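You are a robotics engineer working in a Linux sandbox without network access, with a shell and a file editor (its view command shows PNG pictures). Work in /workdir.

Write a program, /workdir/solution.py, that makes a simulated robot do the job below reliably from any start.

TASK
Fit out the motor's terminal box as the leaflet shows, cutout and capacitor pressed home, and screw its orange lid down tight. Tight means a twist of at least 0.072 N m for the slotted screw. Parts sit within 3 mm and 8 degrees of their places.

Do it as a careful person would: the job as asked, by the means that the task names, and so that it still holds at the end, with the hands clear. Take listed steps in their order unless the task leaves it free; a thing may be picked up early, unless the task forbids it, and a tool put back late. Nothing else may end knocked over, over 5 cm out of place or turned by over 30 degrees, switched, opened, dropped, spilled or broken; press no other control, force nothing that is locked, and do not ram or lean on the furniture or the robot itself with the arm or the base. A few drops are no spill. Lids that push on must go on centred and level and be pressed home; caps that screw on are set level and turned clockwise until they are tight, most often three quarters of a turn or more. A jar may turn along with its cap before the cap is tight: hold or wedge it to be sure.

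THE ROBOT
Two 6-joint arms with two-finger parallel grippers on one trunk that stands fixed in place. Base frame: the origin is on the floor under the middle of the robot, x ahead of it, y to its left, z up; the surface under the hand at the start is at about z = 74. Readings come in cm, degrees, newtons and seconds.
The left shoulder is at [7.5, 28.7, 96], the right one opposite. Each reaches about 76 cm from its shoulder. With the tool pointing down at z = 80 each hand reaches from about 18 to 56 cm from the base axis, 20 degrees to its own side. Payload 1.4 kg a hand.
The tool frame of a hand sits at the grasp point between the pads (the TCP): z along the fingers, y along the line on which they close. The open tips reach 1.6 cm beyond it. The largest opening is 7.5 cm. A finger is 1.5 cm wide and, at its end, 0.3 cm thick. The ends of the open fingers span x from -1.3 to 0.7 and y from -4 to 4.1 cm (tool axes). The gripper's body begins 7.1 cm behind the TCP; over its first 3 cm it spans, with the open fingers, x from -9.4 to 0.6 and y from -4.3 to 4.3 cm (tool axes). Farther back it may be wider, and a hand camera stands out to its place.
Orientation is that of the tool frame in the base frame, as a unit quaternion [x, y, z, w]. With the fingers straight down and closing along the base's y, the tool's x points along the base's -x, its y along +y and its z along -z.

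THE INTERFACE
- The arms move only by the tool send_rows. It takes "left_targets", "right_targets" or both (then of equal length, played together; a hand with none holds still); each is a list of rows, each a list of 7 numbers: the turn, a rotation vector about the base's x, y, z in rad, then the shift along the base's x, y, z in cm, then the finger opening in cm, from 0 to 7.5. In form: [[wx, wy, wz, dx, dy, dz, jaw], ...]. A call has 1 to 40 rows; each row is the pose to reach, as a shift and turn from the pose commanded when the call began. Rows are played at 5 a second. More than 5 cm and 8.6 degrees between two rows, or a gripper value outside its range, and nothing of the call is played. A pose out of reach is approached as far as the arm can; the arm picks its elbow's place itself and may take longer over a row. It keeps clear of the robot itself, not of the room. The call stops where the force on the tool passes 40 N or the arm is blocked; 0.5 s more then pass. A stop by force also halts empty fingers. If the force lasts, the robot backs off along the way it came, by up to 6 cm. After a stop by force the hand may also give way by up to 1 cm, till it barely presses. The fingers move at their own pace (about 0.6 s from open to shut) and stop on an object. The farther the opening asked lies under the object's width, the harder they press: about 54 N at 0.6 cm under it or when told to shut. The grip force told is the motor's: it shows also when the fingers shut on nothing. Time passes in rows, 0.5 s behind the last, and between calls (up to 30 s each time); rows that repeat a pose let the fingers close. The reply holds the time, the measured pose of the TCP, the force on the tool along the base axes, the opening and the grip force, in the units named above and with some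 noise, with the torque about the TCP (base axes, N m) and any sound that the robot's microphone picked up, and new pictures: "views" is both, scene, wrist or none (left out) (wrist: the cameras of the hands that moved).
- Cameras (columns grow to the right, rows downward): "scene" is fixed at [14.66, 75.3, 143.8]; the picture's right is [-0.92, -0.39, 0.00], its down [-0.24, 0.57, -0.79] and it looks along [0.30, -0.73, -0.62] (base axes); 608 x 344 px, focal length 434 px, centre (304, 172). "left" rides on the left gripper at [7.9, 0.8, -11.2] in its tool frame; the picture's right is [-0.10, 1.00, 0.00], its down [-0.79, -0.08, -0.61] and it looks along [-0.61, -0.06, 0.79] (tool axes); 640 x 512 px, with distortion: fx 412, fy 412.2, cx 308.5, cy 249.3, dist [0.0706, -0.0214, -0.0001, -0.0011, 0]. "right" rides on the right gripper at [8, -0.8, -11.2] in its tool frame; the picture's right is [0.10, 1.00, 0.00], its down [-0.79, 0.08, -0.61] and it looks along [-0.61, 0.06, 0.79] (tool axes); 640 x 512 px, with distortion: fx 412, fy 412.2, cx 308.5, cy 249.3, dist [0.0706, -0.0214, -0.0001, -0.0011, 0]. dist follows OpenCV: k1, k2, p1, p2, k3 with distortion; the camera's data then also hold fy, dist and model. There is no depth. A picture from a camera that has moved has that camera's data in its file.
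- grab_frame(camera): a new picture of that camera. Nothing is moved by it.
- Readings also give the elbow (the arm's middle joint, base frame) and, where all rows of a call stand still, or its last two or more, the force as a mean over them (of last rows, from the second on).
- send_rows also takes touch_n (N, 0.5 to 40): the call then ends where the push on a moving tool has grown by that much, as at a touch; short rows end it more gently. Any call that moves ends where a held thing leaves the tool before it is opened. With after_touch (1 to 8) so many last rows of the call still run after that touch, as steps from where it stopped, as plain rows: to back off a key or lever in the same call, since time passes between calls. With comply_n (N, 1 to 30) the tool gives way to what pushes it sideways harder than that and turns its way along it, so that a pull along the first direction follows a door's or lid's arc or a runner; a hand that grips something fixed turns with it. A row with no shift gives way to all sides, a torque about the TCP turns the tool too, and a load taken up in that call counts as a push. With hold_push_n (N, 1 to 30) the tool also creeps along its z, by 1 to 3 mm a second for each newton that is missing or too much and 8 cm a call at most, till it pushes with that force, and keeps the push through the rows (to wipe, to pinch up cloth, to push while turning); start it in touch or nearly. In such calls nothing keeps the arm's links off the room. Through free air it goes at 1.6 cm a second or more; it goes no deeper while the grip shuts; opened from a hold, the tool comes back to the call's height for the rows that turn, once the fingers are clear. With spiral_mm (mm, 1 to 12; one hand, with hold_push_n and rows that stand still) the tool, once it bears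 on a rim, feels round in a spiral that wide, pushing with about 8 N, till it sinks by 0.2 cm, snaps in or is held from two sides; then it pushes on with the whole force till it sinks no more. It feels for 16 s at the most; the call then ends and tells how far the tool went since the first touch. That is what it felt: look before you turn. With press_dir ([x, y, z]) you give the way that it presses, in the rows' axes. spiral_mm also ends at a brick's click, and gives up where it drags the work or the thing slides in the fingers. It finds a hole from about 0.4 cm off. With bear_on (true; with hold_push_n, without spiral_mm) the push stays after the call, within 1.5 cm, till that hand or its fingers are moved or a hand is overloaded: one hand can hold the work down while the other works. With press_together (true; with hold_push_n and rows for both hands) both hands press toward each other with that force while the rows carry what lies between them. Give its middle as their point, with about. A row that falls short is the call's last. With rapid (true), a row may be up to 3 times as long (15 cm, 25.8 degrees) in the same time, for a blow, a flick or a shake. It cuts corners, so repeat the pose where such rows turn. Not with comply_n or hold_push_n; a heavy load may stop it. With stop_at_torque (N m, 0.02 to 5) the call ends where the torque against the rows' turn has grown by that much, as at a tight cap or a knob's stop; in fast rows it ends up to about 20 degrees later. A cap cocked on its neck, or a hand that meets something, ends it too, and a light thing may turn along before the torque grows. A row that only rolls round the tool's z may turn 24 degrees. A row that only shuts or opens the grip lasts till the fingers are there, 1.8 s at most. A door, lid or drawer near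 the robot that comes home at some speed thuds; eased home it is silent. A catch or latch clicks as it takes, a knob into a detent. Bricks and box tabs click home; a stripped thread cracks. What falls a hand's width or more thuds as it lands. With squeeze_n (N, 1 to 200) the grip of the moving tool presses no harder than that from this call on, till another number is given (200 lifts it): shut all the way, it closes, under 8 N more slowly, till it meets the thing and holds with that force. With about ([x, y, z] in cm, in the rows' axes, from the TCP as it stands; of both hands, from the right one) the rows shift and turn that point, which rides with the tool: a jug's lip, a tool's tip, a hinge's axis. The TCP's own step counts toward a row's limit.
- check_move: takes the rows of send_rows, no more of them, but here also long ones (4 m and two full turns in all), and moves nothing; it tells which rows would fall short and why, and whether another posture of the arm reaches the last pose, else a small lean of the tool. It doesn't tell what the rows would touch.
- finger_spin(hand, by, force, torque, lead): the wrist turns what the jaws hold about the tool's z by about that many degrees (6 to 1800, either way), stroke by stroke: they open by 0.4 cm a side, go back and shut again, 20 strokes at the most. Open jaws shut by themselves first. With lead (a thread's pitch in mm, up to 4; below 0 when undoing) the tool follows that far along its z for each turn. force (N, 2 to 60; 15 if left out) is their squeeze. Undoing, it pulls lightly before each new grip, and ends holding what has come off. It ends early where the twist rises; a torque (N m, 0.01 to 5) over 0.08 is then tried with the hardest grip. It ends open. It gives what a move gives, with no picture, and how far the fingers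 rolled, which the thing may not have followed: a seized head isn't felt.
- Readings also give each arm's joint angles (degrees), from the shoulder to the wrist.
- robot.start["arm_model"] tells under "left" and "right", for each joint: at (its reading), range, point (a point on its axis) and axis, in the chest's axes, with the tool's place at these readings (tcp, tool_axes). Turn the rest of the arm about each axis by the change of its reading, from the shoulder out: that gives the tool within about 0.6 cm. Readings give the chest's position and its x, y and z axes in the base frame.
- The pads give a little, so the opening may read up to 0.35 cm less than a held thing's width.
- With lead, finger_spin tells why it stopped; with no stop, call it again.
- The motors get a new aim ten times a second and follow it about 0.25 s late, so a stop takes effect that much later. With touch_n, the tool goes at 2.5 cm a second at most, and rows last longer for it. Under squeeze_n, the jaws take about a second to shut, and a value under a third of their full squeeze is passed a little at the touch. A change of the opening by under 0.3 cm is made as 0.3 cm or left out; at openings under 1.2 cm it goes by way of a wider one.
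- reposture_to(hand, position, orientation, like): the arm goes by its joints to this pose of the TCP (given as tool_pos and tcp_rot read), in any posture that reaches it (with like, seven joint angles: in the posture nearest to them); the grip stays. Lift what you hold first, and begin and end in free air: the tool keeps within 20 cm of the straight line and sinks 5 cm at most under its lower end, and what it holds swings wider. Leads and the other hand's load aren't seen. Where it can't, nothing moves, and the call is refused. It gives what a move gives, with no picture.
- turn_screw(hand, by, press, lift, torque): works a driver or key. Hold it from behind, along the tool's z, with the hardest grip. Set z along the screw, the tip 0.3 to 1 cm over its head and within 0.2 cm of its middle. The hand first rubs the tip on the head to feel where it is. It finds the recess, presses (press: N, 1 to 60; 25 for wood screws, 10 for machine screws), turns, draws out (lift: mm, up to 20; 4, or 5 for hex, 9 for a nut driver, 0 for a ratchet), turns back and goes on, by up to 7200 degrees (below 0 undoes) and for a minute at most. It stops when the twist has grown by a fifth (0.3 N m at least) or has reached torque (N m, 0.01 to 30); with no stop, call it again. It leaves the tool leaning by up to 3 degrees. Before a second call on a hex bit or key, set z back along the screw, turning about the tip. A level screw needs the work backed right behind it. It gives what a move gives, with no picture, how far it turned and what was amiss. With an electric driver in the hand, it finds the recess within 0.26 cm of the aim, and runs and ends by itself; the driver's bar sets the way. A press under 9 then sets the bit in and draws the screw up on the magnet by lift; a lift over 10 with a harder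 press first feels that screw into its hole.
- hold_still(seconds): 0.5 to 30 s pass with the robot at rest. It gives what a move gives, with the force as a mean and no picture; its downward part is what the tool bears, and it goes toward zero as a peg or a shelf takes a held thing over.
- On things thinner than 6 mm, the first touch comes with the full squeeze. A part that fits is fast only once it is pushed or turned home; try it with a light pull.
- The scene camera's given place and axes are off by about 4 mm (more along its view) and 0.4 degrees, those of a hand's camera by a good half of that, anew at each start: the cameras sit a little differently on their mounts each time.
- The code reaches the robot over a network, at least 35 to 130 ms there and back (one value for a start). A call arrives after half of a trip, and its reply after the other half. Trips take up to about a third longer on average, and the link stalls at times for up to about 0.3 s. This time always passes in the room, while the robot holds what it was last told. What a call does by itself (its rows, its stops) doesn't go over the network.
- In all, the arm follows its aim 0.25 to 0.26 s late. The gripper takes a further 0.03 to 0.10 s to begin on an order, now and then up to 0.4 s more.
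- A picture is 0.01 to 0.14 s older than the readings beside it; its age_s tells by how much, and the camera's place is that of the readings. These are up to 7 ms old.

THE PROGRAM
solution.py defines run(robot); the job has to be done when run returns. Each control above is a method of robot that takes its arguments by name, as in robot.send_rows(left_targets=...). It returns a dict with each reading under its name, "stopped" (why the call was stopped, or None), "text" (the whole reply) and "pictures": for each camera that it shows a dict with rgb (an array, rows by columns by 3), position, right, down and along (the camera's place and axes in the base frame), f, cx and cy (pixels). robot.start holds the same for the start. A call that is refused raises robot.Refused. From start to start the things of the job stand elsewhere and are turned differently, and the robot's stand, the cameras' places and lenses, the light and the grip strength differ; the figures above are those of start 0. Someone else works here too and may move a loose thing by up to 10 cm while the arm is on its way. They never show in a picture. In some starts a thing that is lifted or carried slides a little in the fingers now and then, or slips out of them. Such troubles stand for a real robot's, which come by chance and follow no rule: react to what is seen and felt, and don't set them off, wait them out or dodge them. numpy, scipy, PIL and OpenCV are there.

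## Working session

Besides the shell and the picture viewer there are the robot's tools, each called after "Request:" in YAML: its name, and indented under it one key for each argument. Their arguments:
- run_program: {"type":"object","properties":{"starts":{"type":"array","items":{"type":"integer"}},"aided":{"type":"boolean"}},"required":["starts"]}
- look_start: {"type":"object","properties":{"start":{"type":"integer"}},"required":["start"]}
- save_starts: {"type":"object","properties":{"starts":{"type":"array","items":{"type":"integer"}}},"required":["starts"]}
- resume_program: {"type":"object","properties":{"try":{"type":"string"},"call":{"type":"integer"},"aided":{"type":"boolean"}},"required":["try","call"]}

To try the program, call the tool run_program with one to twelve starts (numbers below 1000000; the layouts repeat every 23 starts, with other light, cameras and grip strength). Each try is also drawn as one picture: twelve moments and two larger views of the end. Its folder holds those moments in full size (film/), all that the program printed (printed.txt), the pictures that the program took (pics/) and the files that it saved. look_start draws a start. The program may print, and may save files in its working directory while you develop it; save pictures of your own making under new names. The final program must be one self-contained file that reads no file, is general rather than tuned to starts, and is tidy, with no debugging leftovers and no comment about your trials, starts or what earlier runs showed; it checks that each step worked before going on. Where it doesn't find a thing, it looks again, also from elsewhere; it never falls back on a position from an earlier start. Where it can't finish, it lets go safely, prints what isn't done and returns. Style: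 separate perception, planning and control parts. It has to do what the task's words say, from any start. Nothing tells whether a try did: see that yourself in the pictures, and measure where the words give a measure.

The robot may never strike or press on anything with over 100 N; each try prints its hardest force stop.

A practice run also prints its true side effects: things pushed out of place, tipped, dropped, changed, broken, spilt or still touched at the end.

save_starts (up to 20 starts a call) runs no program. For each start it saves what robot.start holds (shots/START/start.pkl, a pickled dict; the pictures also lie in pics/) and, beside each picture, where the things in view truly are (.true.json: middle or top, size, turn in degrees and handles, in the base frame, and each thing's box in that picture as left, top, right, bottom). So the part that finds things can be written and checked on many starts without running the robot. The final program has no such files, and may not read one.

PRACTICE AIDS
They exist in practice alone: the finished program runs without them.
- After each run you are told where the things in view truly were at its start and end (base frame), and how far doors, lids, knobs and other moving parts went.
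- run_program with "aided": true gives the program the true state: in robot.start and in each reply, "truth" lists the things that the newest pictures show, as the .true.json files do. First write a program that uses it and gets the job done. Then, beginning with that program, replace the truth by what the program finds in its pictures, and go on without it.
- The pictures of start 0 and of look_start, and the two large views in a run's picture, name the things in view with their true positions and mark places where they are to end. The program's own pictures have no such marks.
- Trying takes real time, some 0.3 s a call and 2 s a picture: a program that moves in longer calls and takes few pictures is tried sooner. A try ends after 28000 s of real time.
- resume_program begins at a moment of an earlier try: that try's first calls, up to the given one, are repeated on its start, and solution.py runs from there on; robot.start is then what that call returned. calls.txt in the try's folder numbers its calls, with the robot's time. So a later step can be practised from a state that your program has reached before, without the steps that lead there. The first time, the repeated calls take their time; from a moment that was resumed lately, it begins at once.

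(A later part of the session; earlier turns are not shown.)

```bash
cd /workdir; cat src/40_planning.py
```

```text
# ======================================================================================
# Planning: what is in the way, free paths, viewpoints, grasps and regrasps.
# ======================================================================================

FAR, BENCH_SPARE, BENCH_RISE = 4.0, 1.2, 2.5
STROKE_OPENING, STROKE_LIFT = 1.8, 1.5
JOINT_REACH = np.array([40.0, 40.0, 35.0, 22.0, 16.0, 10.0])


class Obstacle:
    """A cuboid whose edges along its z may be rounded, as far as to a cylinder."""

    def __init__(self, pose, half, rounding=0.0):
        self.pose, self.half, self.rounding = pose, np.array(half, float), rounding
        self.extent = np.abs(pose[:3, :3]) @ self.half

    def distance(self, points):
        out = np.abs((points - self.pose[:3, 3]) @ self.pose[:3, :3]) - self.half
        section = out[:, :2] + self.rounding
        side = np.linalg.norm(np.maximum(section, 0), axis=1) + np.minimum(section.max(1), 0) - self.rounding
        return np.hypot(np.maximum(side, 0), np.maximum(out[:, 2], 0)) + np.minimum(np.maximum(side, out[:, 2]), 0)


def bounds(pose, points):
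    low, high = np.min(points, 0), np.max(points, 0)
    return Obstacle(pose @ frame(pos=(low + high) / 2), (high - low) / 2)


def part_obstacles(part, pose):
    if part is CAPACITOR:
        return [Obstacle(pose @ frame(rx(90), (0, -0.2, 0)), (1.5, 1.5, 3.1), 1.5)]
    return [bounds(pose, solid) for solid in part.shape.solids] if part is LID else [bounds(pose, part.shape.points)]


def motor_obstacles(box):
    def barrel(y0, y1, radius):
        return Obstacle(box @ frame(rx(90), (0, (y0 + y1) / 2, -8.3)), (radius, radius, (y1 - y0) / 2), radius)

    things = [barrel(-7, 7, 5.7), barrel(7, 10, 5.0), barrel(-9.6, -7, 3.6), barrel(-11.8, -9, 0.8)]
    things += [bounds(box, MOTOR_FOOT)] + [bounds(box, s) for s in BOX.solids]
    things += [Obstacle(box @ shift(x, y, -1.2), (0.6, 0.6, 1.2), 0.6) for x, y, _ in HOLES]
    things += [bounds(box, cuboid(-0.9, 0.9, -1.1, 1.1, -0.6, 0) + SOCKET)]
    for side in (-1, 1):
        things += [bounds(box, cuboid(x - 0.25, x + 0.25, side, side * 1.8, 0, 2.1) + CLIPS) for x in (-1.65, 1.65)]
    return things


STAND = [
    bounds(np.eye(4), PLATFORM.points),
    Obstacle(shift(-3, 0, 130), (4, 4, 42), 4),
    Obstacle(shift(5, 0, 60), (9, 9, 27), 9),
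]


def ball_grid(xs, ys, z, radius):
    return [(x, y, z, radius) for x in xs for y in ys]


def hand_balls(name, opening):
    """Spheres (x, y, z, radius) in the tool's frame that stand for the fingers, the gripper and its camera."""
    sections, balls = np.vstack([FINGER, FINGER_ROOT[1:]])[::-1], []
    for z in (1.37, 1.0, 0.55, 0.0, -0.7, -1.5, -2.4, -3.5, -4.8, -6.2):
        back, front, thick = (np.interp(z, sections[:, 0], sections[:, k]) for k in (1, 2, 3))
        count = int(np.ceil((front - back - thick) / max(0.45, 0.9 * thick))) + 1
        xs = np.linspace(back + thick / 2, front - thick / 2, count)
        balls += ball_grid(xs, np.array([-1, 1]) * (opening + thick) / 2, z, thick / 2 * (1 if z > -1 else 1.25))
    balls += ball_grid(np.linspace(-8.3, -0.5, 4), np.linspace(-3.3, 3.3, 4), -8.5, 1.9)
    camera = CAMERA_MOUNT[name][:3, 3] - CAMERA_MOUNT[name][:3, 2]
    balls += [(*camera, 2.4), (-4.4, 0, -12.5, 3.7), (-4.4, 0, -16.6, 4.0)]
    return np.array(balls + ball_grid((0.8, 2.8, 4.8), (camera[1] / 2,), -12.0, 1.1))


def carried_balls(part, grip):
    axes = [np.linspace(a, b, int((b - a) / 1.6) + 2) for a, b in zip(part.low, part.high)]
    points = np.stack(np.meshgrid(*axes), -1).reshape(-1, 3)
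    return np.c_[apply(grip, points), np.full(len(points), 0.1)]


def place_balls(arm, postures, balls):
    """Centres and radii of the hand's spheres and then the arm's, for an array of postures."""
    tool, axes, joints = arm.chain(postures)
    shoulder, elbow, pitch, wrist = (joints[:, k] for k in (1, 2, 3, 4))
    links = [wrist + 4.5 * axes[:, 4], pitch] + [pitch + t * (elbow - pitch) for t in (0.2, 0.4, 0.6, 0.8, 1)]
    links += [shoulder + t * (elbow - shoulder) for t in (0.7, 0.45, 0.2)]
    radii = np.r_[balls[:, 3], 3.3, 4.5, 4, 4, 4.5, 5, 5, 4, 4, 4]
    return np.concatenate([apply(tool, balls[:, :3]), np.stack(links, 1)], 1), radii


def arm_obstacles(arm, posture, opening):
    """An arm at rest, for the other one to keep away from."""
    tool, _, joints = arm.chain(posture)
    things = [bounds(tool, cuboid(-9.4, 1, -3 - opening / 2, 3 + opening / 2, -20, TIP_Z))]
    things += [bounds(tool, cuboid(0, 11, -3, 3, -14.5, -9.5))]
    for a, b in zip(joints[1:4], joints[2:5]):
        turn = Rotation.align_vectors([b - a], [Z])[0].as_matrix()
        things.append(Obstacle(frame(turn, (a + b) / 2), (5.5, 5.5, np.linalg.norm(b - a) / 2 + 5), 5.5))
    return things


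class Space:
    """The room in which one arm may move."""

    def __init__(self, arm, obstacles, floor=TABLE_Z):
        self.arm, self.name, self.obstacles, self.floor = arm, arm.name, STAND + list(obstacles), floor

    def distance(self, points, reach):
        """How far points are from the nearest obstacle, where that is less than reach."""
        gap = np.full(len(points), float(reach))
        low, high = points.min(0) - reach, points.max(0) + reach
        for thing in self.obstacles:
            centre = thing.pose[:3, 3]
            if np.all(centre + thing.extent > low) and np.all(centre - thing.extent < high):
                near = np.flatnonzero(np.abs(points[:, 2] - centre[2]) < thing.extent[2] + reach)
                near = near[np.all(np.abs(points[near, :2] - centre[:2]) < thing.extent[:2] + reach, 1)]
                gap[near] = np.minimum(gap[near], thing.distance(points[near]))
        return gap

    def gaps(self, postures, balls):
        """The clearance of each of the hand's spheres, then of the arm's, for each posture."""
        centres, radii = place_balls(self.arm, postures, balls)
        gap = self.distance(centres.reshape(-1, 3), FAR + 5).reshape(centres.shape[:2])
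        gap = np.minimum(gap, centres[..., 2] - self.floor)
        hand = slice(0, len(balls))
        for own in (centres[:, -1:], centres[:, -2:-1], centres[:, -3:-2], self.arm.base - 2 * Z):
            gap[:, hand] = np.minimum(gap[:, hand], np.linalg.norm(centres[:, hand] - own, axis=2) - 5.5)
        return np.minimum(gap - radii, FAR)[:, :-1]

    def clearance(self, postures, balls):
        return self.gaps(np.atleast_2d(postures), balls).min(1)

    def strain(self, postures):
        """A cost that grows towards the joints' limits and a straight elbow; infinite beyond them."""
        room = self.arm.room(postures)
        bend = np.degrees(postures[..., 2] - JOINT_LOW[2])
        cost = (np.maximum(12 - room, 0) / 6) ** 2 + (np.maximum(30 - bend, 0) / 15) ** 2
        return np.where(room > 3, cost, np.inf)

    def work_cost(self, tools, opening, touch=0.1):
        """The cost of working at these tool poses; only the fingertips may come as close as touch."""
        postures = self.arm.solve(tools)
        cost = self.strain(postures)
        open_ = np.flatnonzero(np.isfinite(cost))
        if len(open_):
            balls = hand_balls(self.name, opening)
            need = np.r_[np.interp(balls[:, 2], (-7, -2, 0.5), (0.6, 0.3, touch)), np.full(9, 1.0)]
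            spare = (self.gaps(postures[open_], balls) - need) / (need + 0.3 - touch)
            least = spare.min(1)
            cost[open_] += np.where(least > 0, 1.5 * np.maximum(1 - least, 0) ** 2, np.inf)
        return cost


def between(a, b, step=1.5):
    count = int(np.linalg.norm((b - a) * JOINT_REACH) / step) + 1
    return a + (b - a) * np.arange(1, count + 1)[:, None] / count


def plan_path(space, start, goal, balls, rng):
    """Postures from start to goal that keep well clear except near these two; None if none are found."""
    ends = np.array([start, goal])
    at_ends = space.clearance(ends, balls) - 0.15
    low, high = space.arm.limits()
    low, high = np.minimum(low + 0.07, ends.min(0)), np.maximum(high - 0.07, ends.max(0))

    def free_part(a, b, margin):
        steps = between(a, b)
        away = np.linalg.norm((steps[:, None] - ends) * JOINT_REACH, axis=2)
        need = np.minimum(margin, (at_ends + 0.06 * margin * away).min(1))
        for first in range(0, len(steps), 12):
            blocked = space.clearance(steps[first : first + 12], balls) < need[first : first + 12]
            if blocked.any():
                return steps[: first + blocked.argmax()], False
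        return steps, True

    def grow(tree, target, margin):
        near = int(np.argmin(np.linalg.norm((np.array([q for q, _ in tree]) - target) * JOINT_REACH, axis=1)))
        steps, whole = free_part(tree[near][0], target, margin)
        if len(steps):
            tree.append((steps[-1] if whole else steps[len(steps) * 2 // 3], near))
        return len(steps) > 0, whole

    def branch(tree):
        path, at = [], len(tree) - 1
        while at is not None:
            path.append(tree[at][0])
            at = tree[at][1]
        return path

    for margin, rounds in ((3.0, 120), (1.8, 250), (0.9, 400)):
        if free_part(start, goal, margin)[1]:
            return [start, goal]
        trees = [[(start, None)], [(goal, None)]]
        for k in range(rounds):
            own, other = trees[k % 2], trees[1 - k % 2]
            spread = rng.choice([0.15, 0.4, 0.9])
            target = np.clip(ends[k % 2] + rng.normal(0, spread, 6) - (0, spread, 0, 0, 0, 0), low, high)
            if grow(own, target, margin)[0] and grow(other, own[-1][0], margin)[1]:
                path = branch(trees[0])[::-1] + branch(trees[1])[1:]
                for _ in range(12):
                    i = rng.integers(len(path) - 2) if len(path) > 2 else 0
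                    j = rng.integers(i + 1, len(path) - 1) if len(path) > 2 else 0
                    a, b = (path[n] + rng.random() * (path[n + 1] - path[n]) for n in (i, j))
                    if free_part(a, b, margin)[1]:
                        path = path[: i + 1] + [a, b] + path[j + 1 :]
                return path
    return None


Grasps = collections.namedtuple("Grasps", "tool width cost")


@functools.lru_cache(maxsize=None)
def all_grasps(part):
    """All ways to hold a part: the tool's pose in the part's frame, the width and a cost for each."""
    tools, widths, costs = [], [], []
    for rank, (axis, width, centres) in enumerate(part.holds):
        across = unit(np.cross(axis, X if axis[1] else Y))
        for side in (axis, -axis):
            turns = np.array([np.cross(side, across), side, across]).T @ ry(np.arange(0, 360, 5))
            for off_centre, centre in enumerate(centres):
                for shallow, (x, z) in enumerate(part.pads):
                    tools.append(frame(turns, centre - turns @ (x, 0, z)))
                    widths += [width] * len(turns)
                    costs += [0.3 * rank + 0.4 * shallow + 0.6 * (off_centre > 0)] * len(turns)
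    return Grasps(np.vstack(tools), np.array(widths), np.array(costs))


def lean_cost(tools):
    """Upright tools are preferred, and those whose camera looks down on the work."""
    lean = np.degrees(np.arccos(np.clip(-tools[..., 2, 2], -1, 1)))
    sight = np.degrees(np.arccos(np.clip(0.5 * tools[..., 2, 0] - 0.866 * tools[..., 2, 2], -1, 1)))
    return np.where(lean < 66, (lean / 40) ** 2 + (sight / 65) ** 4, np.inf)


class Station:
    """A pose at which a part is taken or left, with the jaws' spare opening and the height to come from."""

    def __init__(self, pose, spare, rise, touch=0.1):
        self.pose, self.spare, self.rise, self.touch = pose, spare, rise, touch

    def rough_costs(self, space, grasps):
        tools = self.pose @ grasps.tool
        cost = lean_cost(tools)
        open_ = np.flatnonzero(np.isfinite(cost))
        cost[open_] += space.strain(space.arm.solve(tools[open_]))
        return cost

    def costs(self, space, grasps, wanted):
        """The cost of each wanted grasp here, with the straight way up from it."""
        cost = np.where(wanted, self.rough_costs(space, grasps), np.inf)
        for width in np.unique(grasps.width):
            opening = min(width + self.spare, FULL_OPENING)
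            for height, weight in ((0, 1.0), (self.rise, 0.3), (self.rise / 3, 0.0)):
                open_ = np.flatnonzero(np.isfinite(cost) & (grasps.width == width))
                more = space.work_cost(shift(z=height) @ self.pose @ grasps.tool[open_], opening, self.touch)
                cost[open_] += np.where(np.isfinite(more), weight * np.minimum(more, 99), np.inf)
        return cost


def on_bench(part, pose):
    return Station(pose, BENCH_SPARE, BENCH_RISE, -0.05 if part is SCREW else 0.15)


def bench_stops(part, rests, space, clutter, box, count=12):
    """Stations at some free places of the bench that are easy to reach, in every direction."""
    steps = np.arange(-36, 37, 3)
    places = np.array([(x, y, 0) for x in steps for y in steps]) + (*box[:2, 3], TABLE_Z + 1)
    places = places[clutter.bare_around(places, int(part.radius) + 4)]
    room = space.distance(places, 20)
    reach = np.min([np.linalg.norm((places - base)[:, :2], axis=1) for base in ARM_BASE.values()], 0)
    merit = np.where(room > part.radius + 3, np.minimum(room, 12) - 0.3 * np.abs(reach - 35), -np.inf)
    chosen = []
    while len(chosen) < count and np.isfinite(merit).any():
        chosen.append(places[merit.argmax()])
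        merit[np.linalg.norm(places - chosen[-1], axis=1) < 8] = -np.inf
    return [on_bench(part, part.resting(r, place, yaw)) for place in chosen for yaw in range(0, 360, 30) for r in rests]


class Move:
    """One pick and place: by which hand, with which grasp, and whereto."""

    def __init__(self, hand, tool, width, target, final, cost):
        self.hand, self.tool, self.width, self.target, self.final, self.cost = hand, tool, width, target, final, cost


def plan_moves(part, source, goals, stops, spaces, bias=0.0):
    """The cheapest chain of moves from a station to one of the goals, by way of stops on the bench if needed."""
    grasps = all_grasps(part)
    own = np.tile(grasps.cost + 4.0, len(spaces))
    everything = np.ones(len(own), bool)

    def exact(station, wanted):
        return np.concatenate([station.costs(s, grasps, w) for s, w in zip(spaces, np.split(wanted, len(spaces)))])

    def move(column, target, final, cost):
        hand, index = divmod(column, len(grasps.cost))
        return Move(spaces[hand].name, grasps.tool[index], grasps.width[index], target, final, cost)

    take = exact(source, everything) + own + bias
    at_goals = np.array([exact(goal, everything) for goal in goals])
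    leave = 2 * at_goals.min(0)
    if not (np.isfinite(take).any() and np.isfinite(leave).any()):
        return None
    column = int(np.argmin(take + leave))
    best = [move(column, goals[at_goals[:, column].argmin()], True, (take + leave)[column])]
    if best[0].cost < take.min() + leave.min() + 4.0:
        return best
    stops = stops()
    table = np.array([np.concatenate([s.rough_costs(space, grasps) for space in spaces]) for s in stops])
    checked = np.zeros(len(stops), bool)
    for most in (2, 3, 4):
        while len(stops):
            held, rested = [take], []
            for _ in range(most - 1):
                rested.append((held[-1] + table).min(1))
                held.append((rested[-1][:, None] + table).min(0) + own)
            column = int(np.argmin(held[-1] + leave))
            cost = (held[-1] + leave)[column]
            if not cost < best[0].cost:
                break
            moves, used = [move(column, goals[at_goals[:, column].argmin()], True, cost)], []
            for before, at_stop in zip(held[-2::-1], rested[::-1]):
                used.append(int(np.argmin(at_stop + table[:, column])))
                column = int(np.argmin(before + table[used[-1]]))
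                moves.insert(0, move(column, stops[used[-1]], False, cost))
            if checked[used].all():
                best = moves
                break
            for row in set(used):
                if not checked[row]:
                    table[row], checked[row] = exact(stops[row], np.isfinite(table[row])), True
        if np.isfinite(best[0].cost):
            return best
    return None


def viewpoints(space, target, distances, opening, rng, steepest=50.0, aim=(0.0, -0.27), count=2500, keep=300):
    """Postures from which the hand's camera has a free view of a point, each with a cost."""
    slant, around, spin = steepest * np.sqrt(rng.random(count)), *rng.uniform(0, 360, (2, count))
    camera = rz(around) @ ry(180 - slant) @ rz(spin)
    sight = camera @ unit(np.array([*aim, 1.0]))
    distance = rng.uniform(*distances, count)
    eyes = target - sight * distance[:, None]
    postures = space.arm.solve(frame(camera, eyes) @ inverse(CAMERA_MOUNT[space.name]))
    cost = space.strain(postures) + (np.degrees(np.arccos(-sight[:, 2])) / steepest) ** 2 + distance / distances[1]
    keep = np.argsort(cost)[: min(keep, np.isfinite(cost).sum())]
    if not len(keep):
        return postures[:0], cost[:0]
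    postures, cost, eyes = postures[keep], cost[keep], eyes[keep]
    way = target + (eyes - target)[:, None] * np.linspace(0.2, 1, 12)[:, None]
    in_sight = space.distance(way.reshape(-1, 3), 2).reshape(len(eyes), -1).min(1) > 1.2
    good = in_sight & (space.clearance(postures, hand_balls(space.name, opening)) > 2.5)
    return postures[good], cost[good]


def spread_out(postures, cost, count, used=()):
    """Some of the postures, as unlike each other and the used ones as can be had cheaply."""
    chosen = list(used)
    for _ in range(min(count, len(postures))):
        apart = np.linalg.norm(postures[:, None] - np.array(chosen), axis=2).min(1) if chosen else 0
        chosen.append(postures[np.argmax(apart - 0.25 * cost)])
    return chosen[len(used) :]


def tour(postures, start):
    left = list(postures)
    while left:
        start = left.pop(int(np.argmin(np.linalg.norm((np.array(left) - start) * JOINT_REACH, axis=1))))
        yield start


def in_sight(view, camera, points, box):
    """Which points on the bench a camera with this view's lens would show clearly."""
    local, eye = apply(inverse(camera), points), camera[:3, 3]
    distance = np.linalg.norm(local, axis=1)
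    clear = (local[:, 2] > 1) & (distance < 55) & (eye[2] - points[:, 2] > 0.55 * distance)
    clear &= view.sees(view.lens(local), 20)
    into_box = inverse(box)
    clear[clear] = ~PLATFORM.hides(points[clear], eye, -1.5)
    clear[clear] = ~MOTOR.hides(apply(into_box, points[clear]), apply(into_box, [eye])[0], -1.5)
    return clear


def plan_sweep(spaces, lenses, views, points, box, rng, times=2, most=16):
    """Postures for each arm from which, together with the views so far, the points are all seen often enough."""
    wanted = np.full(len(points), times) - sum(in_sight(view, view.pose, points, box).astype(int) for view in views)
    options = []
    for space in spaces:
        postures = np.radians(rng.uniform((-110, -45, 40, 0, -50, -110), (110, 55, 130, 85, 50, 110), (2500, 6)))
        postures = postures[space.strain(postures) < 1]
        postures = postures[space.clearance(postures, hand_balls(space.name, FULL_OPENING)) > 2.5][:350]
        cameras = space.arm.forward(postures) @ CAMERA_MOUNT[space.name]
        options += [(space.name, q, in_sight(lenses[space.name], c, points, box)) for q, c in zip(postures, cameras)]
    chosen = {space.name: [] for space in spaces}
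    for _ in range(most):
        gains = np.array([seen for _, _, seen in options]) @ np.maximum(wanted, 0) ** 2
        if gains.max() < 6:
            break
        name, posture, seen = options.pop(int(gains.argmax()))
        chosen[name].append(posture)
        wanted = wanted - seen
    return chosen


def fingertips(tilt):
    """The pose of a leaning tool whose fingertips rest on the origin, with their pads' lowest part above it."""
    rot = DOWN @ ry(tilt)
    corners = np.array([(x, 0, z) for z, *edges, _ in FINGER[:2] for x in edges]) @ rot.T
    along = np.interp(tilt, (-45, -20, -8, 0, 8, 20, 43), (0.57, 0.4, 0.2, 0, -0.3, -0.5, -0.8))
    pad = rot @ (along, 0, np.interp(tilt, (20, 43), (TIP_Z, 1.2)))
    return frame(rot, (-pad[0], 0, -corners[:, 2].min()))


def plan_press(spaces, top, newtons, opening):
    """The arm and the tool's pose for pressing on a pose's origin; None if there is none. Fingers that are
    not shut stand on both sides of its y axis."""
    yaws = [yaw for yaw in range(0, 360, 10) if not opening or abs(wrap(yaw - 90, 180)) <= 30]
    tools = top @ np.array([frame(rz(yaw)) @ fingertips(tilt) for yaw in yaws for tilt in range(-40, 31, 5)])
    point, options = top[:3, 3], []
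    for space in spaces:
        postures = space.arm.solve(tools)
        give = space.arm.give(postures, point, newtons)
        cost = lean_cost(tools) + space.strain(postures + give) + 3 * np.linalg.norm(give, axis=1)
        for height in (0.3, 3.0):
            cost += space.work_cost(shift(z=height) @ tools, opening)
        options.append((cost.min(), space.name, tools[cost.argmin()]))
    cost, name, tool = min(options, key=first)
    return (name, tool) if np.isfinite(cost) else None


def plan_strokes(spaces, hole):
    """The arm and the tool's poses for the longest clockwise turn of a screw's head; None if it is too short."""
    yaws, options = np.arange(720, 0, -5), [(30, None)]
    for space in spaces:
        for tilt in range(-45, 46, 5):
            tools = frame(rz(yaws), hole) @ fingertips(tilt)
            cost = sum(space.work_cost(shift(z=z) @ tools[:72], STROKE_OPENING, 0.1) for z in (0.3, STROKE_LIFT))
            smooth = np.abs(np.diff(space.arm.solve(tools), axis=0, prepend=0)).max(1) < 0.3
            runs, count = ndimage.label(np.tile(np.isfinite(cost), 2) & smooth)
            for run in (np.flatnonzero(runs == k + 1)[:40] for k in range(count)):
                merit = 5 * (len(run) - 1) / (1 + 0.02 * cost[run % 72].mean() + 0.1 * (tilt > 0))
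                options.append((merit, (space.name, tools[run])))
    return max(options, key=first)[1]


class Doubt:
    """Guesses at how far a held part truly is from where the pictures put it, which is least sure along the line
    of sight. Each touch-down that is stopped makes some of them less likely."""

    def __init__(self, sight, rng, count=2500):
        self.errors = rng.normal(0, 0.04, (count, 3)) + 0.11 * rng.standard_t(3, (count, 1)) * sight
        self.weights = np.full(count, 1 / count)

    def stopped_at(self, offset, ledges):
        truly = offset + self.errors
        aside = np.linalg.norm(truly[:, :2], axis=1)
        on_ledge = sum(np.exp(-0.5 * ((truly[:, 2] - ledge) / 0.06) ** 2) for ledge in ledges)
        jammed = (truly[:, 2] < max(ledges)) & (aside < 0.2)
        self.weights *= (0.15 + ramp(aside, 0.03, 0.12)) * on_ledge + 0.08 * jammed + 0.004
        self.weights /= self.weights.sum()

    def aim(self, rng):
        """The seeming offset at which the part most likely is right over its seat."""
        tried = self.errors[rng.choice(len(self.errors), 150, p=self.weights)]
        near = np.exp(-np.sum((tried[:, None, :2] - self.errors[:, :2]) ** 2, 2) / (2 * 0.06**2)) * self.weights
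        best = near[near.sum(1).argmax()]
        return -best @ self.errors / best.sum()
```

```bash
cd /workdir; cat src/50_control.py src/60_job.py
```

```text
# ======================================================================================
# Control of one arm. Poses and postures are true ones: the readings corrected by the calibration.
# ======================================================================================

PLAY = np.radians(1.1)


class Trouble(Exception):
    """A step went wrong in a way that looking again and starting over may mend."""


class Stopped(Trouble):
    """The robot ended a call early."""


class Missing(Trouble):
    """A part was not found, or something else is wrong that starting over will not mend."""


class Hand:
    def __init__(self, robot, name):
        self.robot, self.name = robot, name
        self.told, self.arm, self.mount, self.wood = Arm(name), Arm(name), CAMERA_MOUNT[name], None
        self.snapped, self.anchored = False, True
        self.take(robot.start)
        self.command, self.lead = self.read.copy(), np.zeros(6)
        self.jaw = float(np.clip(self.opening, 0, FULL_OPENING))

    def take(self, reply):
        """Fuses the rounded joint angles and the rounded tool pose of a reply."""
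        name, side = self.name, 1 if self.name == "left" else -1
        angles = np.radians(reply[name + "_joint angles"])[[0, 1, 3, 4, 5, 6]]
        joints = (angles - (0, 0, 0, 0, np.pi / 2, 0)) * (-side, 1, 1, 1, side, side)
        tool = frame(Rotation.from_quat(reply[name + "_tcp_rot"]).as_matrix(), reply[name + "_tool_pos"])
        model = self.told.forward(joints)
        miss = np.r_[log_rot(tool[:3, :3] @ model[:3, :3].T), tool[:3, 3] - model[:3, 3], np.zeros(6)]
        scale = np.r_[[1e-3] * 3, [7e-3] * 3, [6e-4] * 6]
        rows = np.vstack([self.told.jacobian(joints), np.eye(6)]) / scale[:, None]
        self.read = joints + np.linalg.lstsq(rows, miss / scale, rcond=None)[0]
        self.opening, self.force = reply[name + "_opening"], np.array(reply[name + "_force"])
        self.reply = reply

    @property
    def posture(self):
        return self.read + self.arm.error(self.read)

    @property
    def pose(self):
        return self.arm.forward(self.posture)

    def play(self, commands, jaws, **options):
        """Plays one row for each command (joint angles as they are read)."""
        origin, tools = self.told.forward(self.command), self.told.forward(np.array(commands))
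        rows = np.c_[log_rot(tools[:, :3, :3] @ origin[:3, :3].T), tools[:, :3, 3] - origin[:3, 3], jaws]
        self.take(self.robot.send_rows(**{self.name + "_targets": rows.tolist()}, **options))
        self.command, self.jaw = commands[-1], jaws[-1]
        self.snapped |= "snap" in self.reply["text"] or "click" in self.reply["text"]
        if self.reply["stopped"] or "out of reach" in self.reply["text"]:
            reason = self.reply["stopped"] or f"a pose was out of the {self.name} arm's reach"
            self.anchor()
            raise Stopped(reason)

    def anchor(self):
        """Commands the pose that is read. Rows count from the commanded pose, which a stop leaves unknown."""
        self.command, self.lead, self.anchored = self.read.copy(), np.zeros(6), False
        tool = self.told.forward(self.command)
        pose = {"position": tool[:3, 3].tolist(), "orientation": Rotation.from_matrix(tool[:3, :3]).as_quat().tolist()}
        with contextlib.suppress(self.robot.Refused):
            self.take(self.robot.reposture_to(hand=self.name, like=list(self.reply[self.name + "_joint angles"]), **pose))
            self.anchored = not self.reply["stopped"]

    def send(self, commands, pace=1.0, **options):
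        """Goes through commands, split into rows of a length that the robot takes."""
        rows, last = [], self.command
        for command in commands:
            probe = self.told.forward(last + (command - last) * np.linspace(0, 1, 9)[:, None])
            length = np.linalg.norm(np.diff(probe[:, :3, 3], axis=0), axis=1).max() * 8 / 3.5
            turn = max(angle_between(probe[:-1], probe[1:]).max() * 8 / 8.0, np.degrees(np.abs(command - last).max()) / 9.0)
            count = int(max(length, turn) / pace) + 1
            rows += [last + (command - last) * k / count for k in range(1, count + 1)]
            last = command
        for first in range(0, len(rows), 20):
            self.play(rows[first : first + 20], [self.jaw] * len(rows[first : first + 20]), **options)

    def rest(self, rows=2):
        self.send([self.command] * rows)

    def follow(self, postures, pace=1.0, **options):
        self.send([q - self.arm.error(q - self.arm.offsets) + self.lead for q in postures], pace, **options)

    def reach(self, pose, pace=0.5, **options):
        """Goes straight to a pose."""
        here = self.pose
        turn, way = log_rot(pose[:3, :3] @ here[:3, :3].T), pose[:3, 3] - here[:3, 3]
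        count = int(max(np.linalg.norm(way) / 3.0, np.degrees(np.linalg.norm(turn)) / 6.0) / pace) + 1
        shares = np.arange(1, count + 1) / count
        poses = np.array([frame(exp_rot(s * turn) @ here[:3, :3], here[:3, 3] + s * way) for s in shares])
        self.follow(self.arm.solve(poses), **options)

    def settle(self, pose, tolerance=(0.08, 0.08, 0.2), tries=4, point=(0, 0, TIP_Z)):
        """Goes to a pose in free air and corrects the command till the arm has come to rest close to it."""
        goal = self.arm.solve(pose)
        for _ in range(tries):
            self.reach(pose)
            miss = (apply(pose, [point]) - apply(self.pose, [point]))[0]
            if np.all(np.abs(miss) < tolerance) and angle_between(pose, self.pose) < 1.0:
                return True
            self.lead = np.clip(self.lead + 0.7 * (goal - self.posture), -0.08, 0.08)
        return False

    def dip(self, pose, high, low):
        """Rises to one height over a pose and comes straight down to another. Every joint comes in from the same
        side each time, so that friction and play shift the landing by the same amount."""
        line = self.arm.solve(np.array([shift(z=z) @ pose for z in np.linspace(high, low, int((high - low) / 0.25) + 2)]))
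        way = (line[0] - line[-1]) / (high - low)
        aside = np.where(way > 0, 1, -1) * np.maximum(PLAY - 0.7 * np.abs(way), 0) * (1, 0.3, 0, 0, 1, 1)
        self.lead = np.zeros(6)
        self.follow([line[0], line[0] + aside, line[0] + aside, line[0] + 0.3 * aside, line[0], *line, line[-1]])

    def bear(self, pose, point, newtons, rows=2):
        """Pushes straight down at a point: each joint is commanded on by as much as it gives under that load."""
        posture = self.arm.solve(pose)
        self.follow([posture + self.arm.give(posture, point, newtons)] * rows, 0.5)

    def ease(self):
        """Takes back whatever the arm presses with."""
        self.lead = np.zeros(6)
        self.follow([self.posture], 0.5)

    def set_jaw(self, opening, squeeze=200):
        self.jaw = float(np.clip(opening, 0, FULL_OPENING))
        self.send([self.command], squeeze_n=squeeze)

    def look(self):
        view = View(self.robot.grab_frame(camera=self.name)["pictures"][self.name])
        view.read = self.told.solve(view.pose @ inverse(CAMERA_MOUNT[self.name]))
        view.hand, view.opening = self.name, self.opening
        return self.place(view)

    def place(self, view):
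        """Gives one of this hand's views the camera pose that the present calibration implies."""
        view.tool = self.arm.forward(view.read + self.arm.error(view.read))
        view.pose, view.wood = view.tool @ self.mount, self.wood
        view.blind = view.paint(finger_shape(view.opening, np.vstack([FINGER, FINGER_ROOT[1:]])), view.tool, 3)
        view.blind[BODY_ROW:] = True
        return view


# ======================================================================================
# The job.
# ======================================================================================

PARKED = {"left": np.radians([50, -25, 105, 70, 0, 0]), "right": np.radians([-50, -25, 105, 70, 0, 0])}
ABOVE_ALL = TABLE_Z + 22
HARDEST_PRESS, TIGHT_TORQUE, STROKE_PRESS = 37, 0.12, 0.25


class Workcell:
    """The two arms and all that is known about the bench; moves the arms through free air and looks."""

    def __init__(self, robot):
        self.robot, self.rng = robot, np.random.default_rng(0)
        self.hands = {name: Hand(robot, name) for name in HANDS}
        self.usable, self.out = list(self.hands.values()), list(self.hands.values())
        self.box, self.clutter, self.scene = None, None, None
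        self.loose, self.placed, self.views, self.sightings = [], [], [], {}
        self.load, self.lost = None, []

    def space(self, hand, without=None, planned=True):
        """The room for a hand, with the other arm parked or, if not planned ahead, where it is."""
        other = next(h for h in self.hands.values() if h is not hand)
        things = arm_obstacles(other.arm, PARKED[other.name] if planned else other.posture, FULL_OPENING)
        if self.box is not None:
            things += motor_obstacles(self.box)
        if self.clutter is None:
            return Space(hand.arm, things, ABOVE_ALL)
        things += [o for part, seat in self.placed for o in part_obstacles(part, self.box @ seat)]
        things += [o for thing in self.loose if thing is not without for o in part_obstacles(thing.part, thing.pose)]
        return Space(hand.arm, things + [self.clutter])

    def drive(self, hand, posture):
        if not hand.anchored:
            hand.anchor()
        balls = hand_balls(hand.name, max(hand.jaw, hand.opening))
        if self.load and self.load.hand is hand:
            balls = np.vstack([balls, carried_balls(self.load.part, self.load.grip)])
        path = plan_path(self.space(hand, planned=False), hand.posture, posture, balls, self.rng)
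        if path is None:
            raise Trouble(f"no free path for the {hand.name} arm")
        hand.lead = np.zeros(6)
        hand.follow(path[1:] + [posture] * 3)

    def park(self, hand):
        if hand in self.out:
            self.drive(hand, PARKED[hand.name])
            self.out.remove(hand)

    def travel(self, hand, posture):
        """Moves a hand to a posture, with the other one out of the way."""
        for other in [h for h in self.out if h is not hand]:
            self.park(other)
        self.out = [hand]
        self.drive(hand, posture)

    def visit(self, hand, postures):
        """Takes a picture from each of the postures that can be reached."""
        hand.jaw, views = FULL_OPENING, []
        for posture in tour(postures, hand.posture):
            try:
                self.travel(hand, posture)
            except Trouble:
                continue
            views.append(hand.look())
        return views

    def view_box(self, hand, count):
        space, middle = self.space(hand), self.box[:3, 3] - Z
        for distances in ((21, 32), (30, 45)):
            postures, cost = viewpoints(space, middle, distances, FULL_OPENING, self.rng, 55, count=5000, keep=1500)
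            if len(postures) > 10:
                break
        used = [view.read for view, fit in self.sightings.items() if fit and view.hand == hand.name]
        self.views += self.visit(hand, spread_out(postures, cost, count, used))

    def calibrate(self):
        """Fits both arms' models and the box's pose to all pictures so far."""
        for hand in self.hands.values():
            own = [view for view in self.views if view.hand == hand.name]
            if len(own) > 2:
                hand.mount = find_mount(own[-12:])
        for view in self.views:
            if view not in self.sightings:
                fit = sight_box(self.hands[view.hand].place(view))
                self.sightings[view] = fit and Fit(inverse(view.pose) @ fit.pose, fit.information)
        seen = {view: fit for view, fit in self.sightings.items() if fit}
        if not seen:
            raise Trouble("the terminal box is not where it was seen")
        poses = np.array([view.pose @ fit.pose for view, fit in seen.items()])
        apart = np.linalg.norm(poses[:, None, :3, 3] - poses[:, :3, 3], axis=2) + angle_between(poses[:, None], poses) / 3
        middle = int(apart.sum(1).argmin())
        seen = dict(item for item, near in zip(seen.items(), apart[middle] < 12) if near)
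        self.box = frame(rz(heading(poses[middle, :3, 0])), (*poses[middle, :2, 3], RIM_Z))
        rows = [(view.hand, view.read, self.hands[view.hand].mount @ fit.pose, fit) for view, fit in seen.items()]
        arms, self.box, misses = calibrate(rows, self.box)
        for hand in self.hands.values():
            hand.arm = arms[hand.name]
            hand.wood = wood_colour([view for view in self.views if view.hand == hand.name], self.box)
        for view in self.views:
            self.hands[view.hand].place(view)
        good = [row[0] for row, miss in zip(rows, misses) if miss < 6]
        self.usable = [hand for hand in self.hands.values() if good.count(hand.name) > 1]
        return misses

    def find_box(self):
        """Looks for the box with the scene camera and, if that doesn't show it, with the hands' cameras."""
        self.scene = View(self.robot.grab_frame(camera="scene")["pictures"]["scene"])
        score, pose = max((search_box(v) for v in (self.scene, View(self.robot.start["pictures"]["scene"]))), key=first)
        for bearing in (0, -35, 35, -70, 70):
            for hand in self.hands.values():
                if score > 0.45:
                    self.box = pose
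                    return
                self.views += self.visit(hand, [np.radians([bearing, -15, 85, 70, 0, 0])])
                score, pose = search_box(self.views[-1])
        raise Trouble("the terminal box was not found")

    def bench_points(self, spacing=4.0, radius=44.0):
        steps = np.arange(-radius, radius + 1, spacing)
        points = np.array([(x, y, 0) for x in steps for y in steps if np.hypot(x, y) < radius])
        points += (*self.box[:2, 3], TABLE_Z)
        reach = np.min([np.linalg.norm(points[:, :2] - base[:2], axis=1) for base in ARM_BASE.values()], 0)
        return points[(reach < 78) & (points[:, 0] > 8)]

    def lenses(self):
        return {view.hand: view for view in self.views if view.opening > FULL_OPENING - 0.5}

    def survey(self):
        for hand in self.hands.values():
            self.park(hand)
        self.find_box()
        for hand in self.hands.values():
            self.view_box(hand, 5)
        self.calibrate()
        spaces = [self.space(hand) for hand in self.usable]
        sweep = plan_sweep(spaces, self.lenses(), self.views, self.bench_points(), self.box, self.rng)
        for hand in sorted(self.usable, key=lambda h: h not in self.out):
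            self.views += self.visit(hand, sweep[hand.name])
        self.calibrate()

    def map_bench(self, wanted):
        self.clutter, self.loose = Clutter(self.box), []
        self.take_stock(self.study(self.views), wanted)

    def study(self, views):
        """Enters pictures into the map, and returns the groups of spots that they show."""
        spots = []
        for view in views:
            self.clutter.carve(view)
            spots += find_spots(view, self.box)
        self.clutter.rebuild()
        return group_spots([spot for spot in spots if self.clutter.on_top(spot.place)])

    def take_stock(self, groups, wanted):
        found = assign([g for g in groups if not any(thing.shows_as(g[0]) for thing in self.loose)], wanted, self.box)
        for thing in found:
            self.clutter.explain(thing.part.shape, thing.pose)
        self.clutter.rebuild()
        self.loose += found
        return found

    def look_at(self, place, distance, earlier=(), along=None, hands=None):
        """A picture of a place from a side unlike those of earlier ones, if possible along a level direction."""
        for distances in ((distance, 1.3 * distance), (1.3 * distance, 2 * distance), (2 * distance, 55)):
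            options = []
            for hand in hands or self.usable:
                postures, cost = viewpoints(self.space(hand), place, distances, FULL_OPENING, self.rng, count=4000)
                sights = unit(place - (hand.arm.forward(postures) @ hand.mount)[:, :3, 3])
                cost += 0.01 * np.linalg.norm((postures - hand.posture) * JOINT_REACH, axis=1) + 0.4 * (hand not in self.out)
                for view in earlier:
                    cost += 3 * np.exp(-8 * np.sum((sights - unit(place - view.pose[:3, 3])) ** 2, 1))
                if along is not None:
                    cost -= 4 * np.minimum(np.abs(sights @ along), 0.65)
                options += [(cost[k], hand, postures[k]) for k in np.argsort(cost)[:2]]
            for _, hand, posture in sorted(options, key=first):
                seen = self.visit(hand, [posture])
                if seen:
                    return seen[0]
        raise Trouble(f"no view of {np.round(place[:2])} can be had")

    def inspect(self, thing):
        """Looks at a loose part from close by till it is clear how it lies; returns whether it is still there."""
        part, views, spots, seen = thing.part, [], [], None
        for _ in range(4):
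            along = thing.pose[:3, 1] if part is CAPACITOR else None
            views.append(self.look_at(thing.pose[:3, 3], max(17, 3.2 * part.radius), views, along))
            spots += [g[0] for g in self.study(views[-1:]) if thing.shows_as(g[0])]
            seen = spots and recognise(sorted(spots, key=lambda spot: -spot.clearness), part, self.box)
            if seen and seen.score > 0.6 and seen.lead > (0.1 if part is CAPACITOR else 0.03):
                break
            if not seen and len(views) > 1:
                break
        if not seen or seen.score < 0.55:
            self.lose(thing)
            return False
        thing.rest, thing.pose = seen.rest, seen.pose
        return True

    def lose(self, thing):
        self.loose.remove(thing)
        self.lost.append(thing.pose[:3, 3])

    def search(self, part):
        """Looks for a part around the place where something was lost, and then all over the bench."""
        views = []
        while self.lost:
            place = np.array([*self.lost.pop()[:2], TABLE_Z])
            for _ in range(3):
                with contextlib.suppress(Trouble):
                    views.append(self.look_at(place, 28, views))
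                if self.take_stock(self.study(views), [part]):
                    return
        sweep = plan_sweep([self.space(h) for h in self.usable], self.lenses(), views, self.bench_points(), self.box, self.rng)
        for hand in sorted(self.usable, key=lambda h: h not in self.out):
            views += self.visit(hand, sweep[hand.name])
        self.take_stock(self.study(views), [part])

    def locate(self, part):
        """A loose part of this kind that has just been seen from close by."""
        for searches in range(3):
            if searches:
                self.search(part)
            for thing in sorted((t for t in self.loose if t.part is part), key=lambda t: -t.score):
                if self.inspect(thing):
                    return thing
        raise Missing(f"no {part.name} was found")
```

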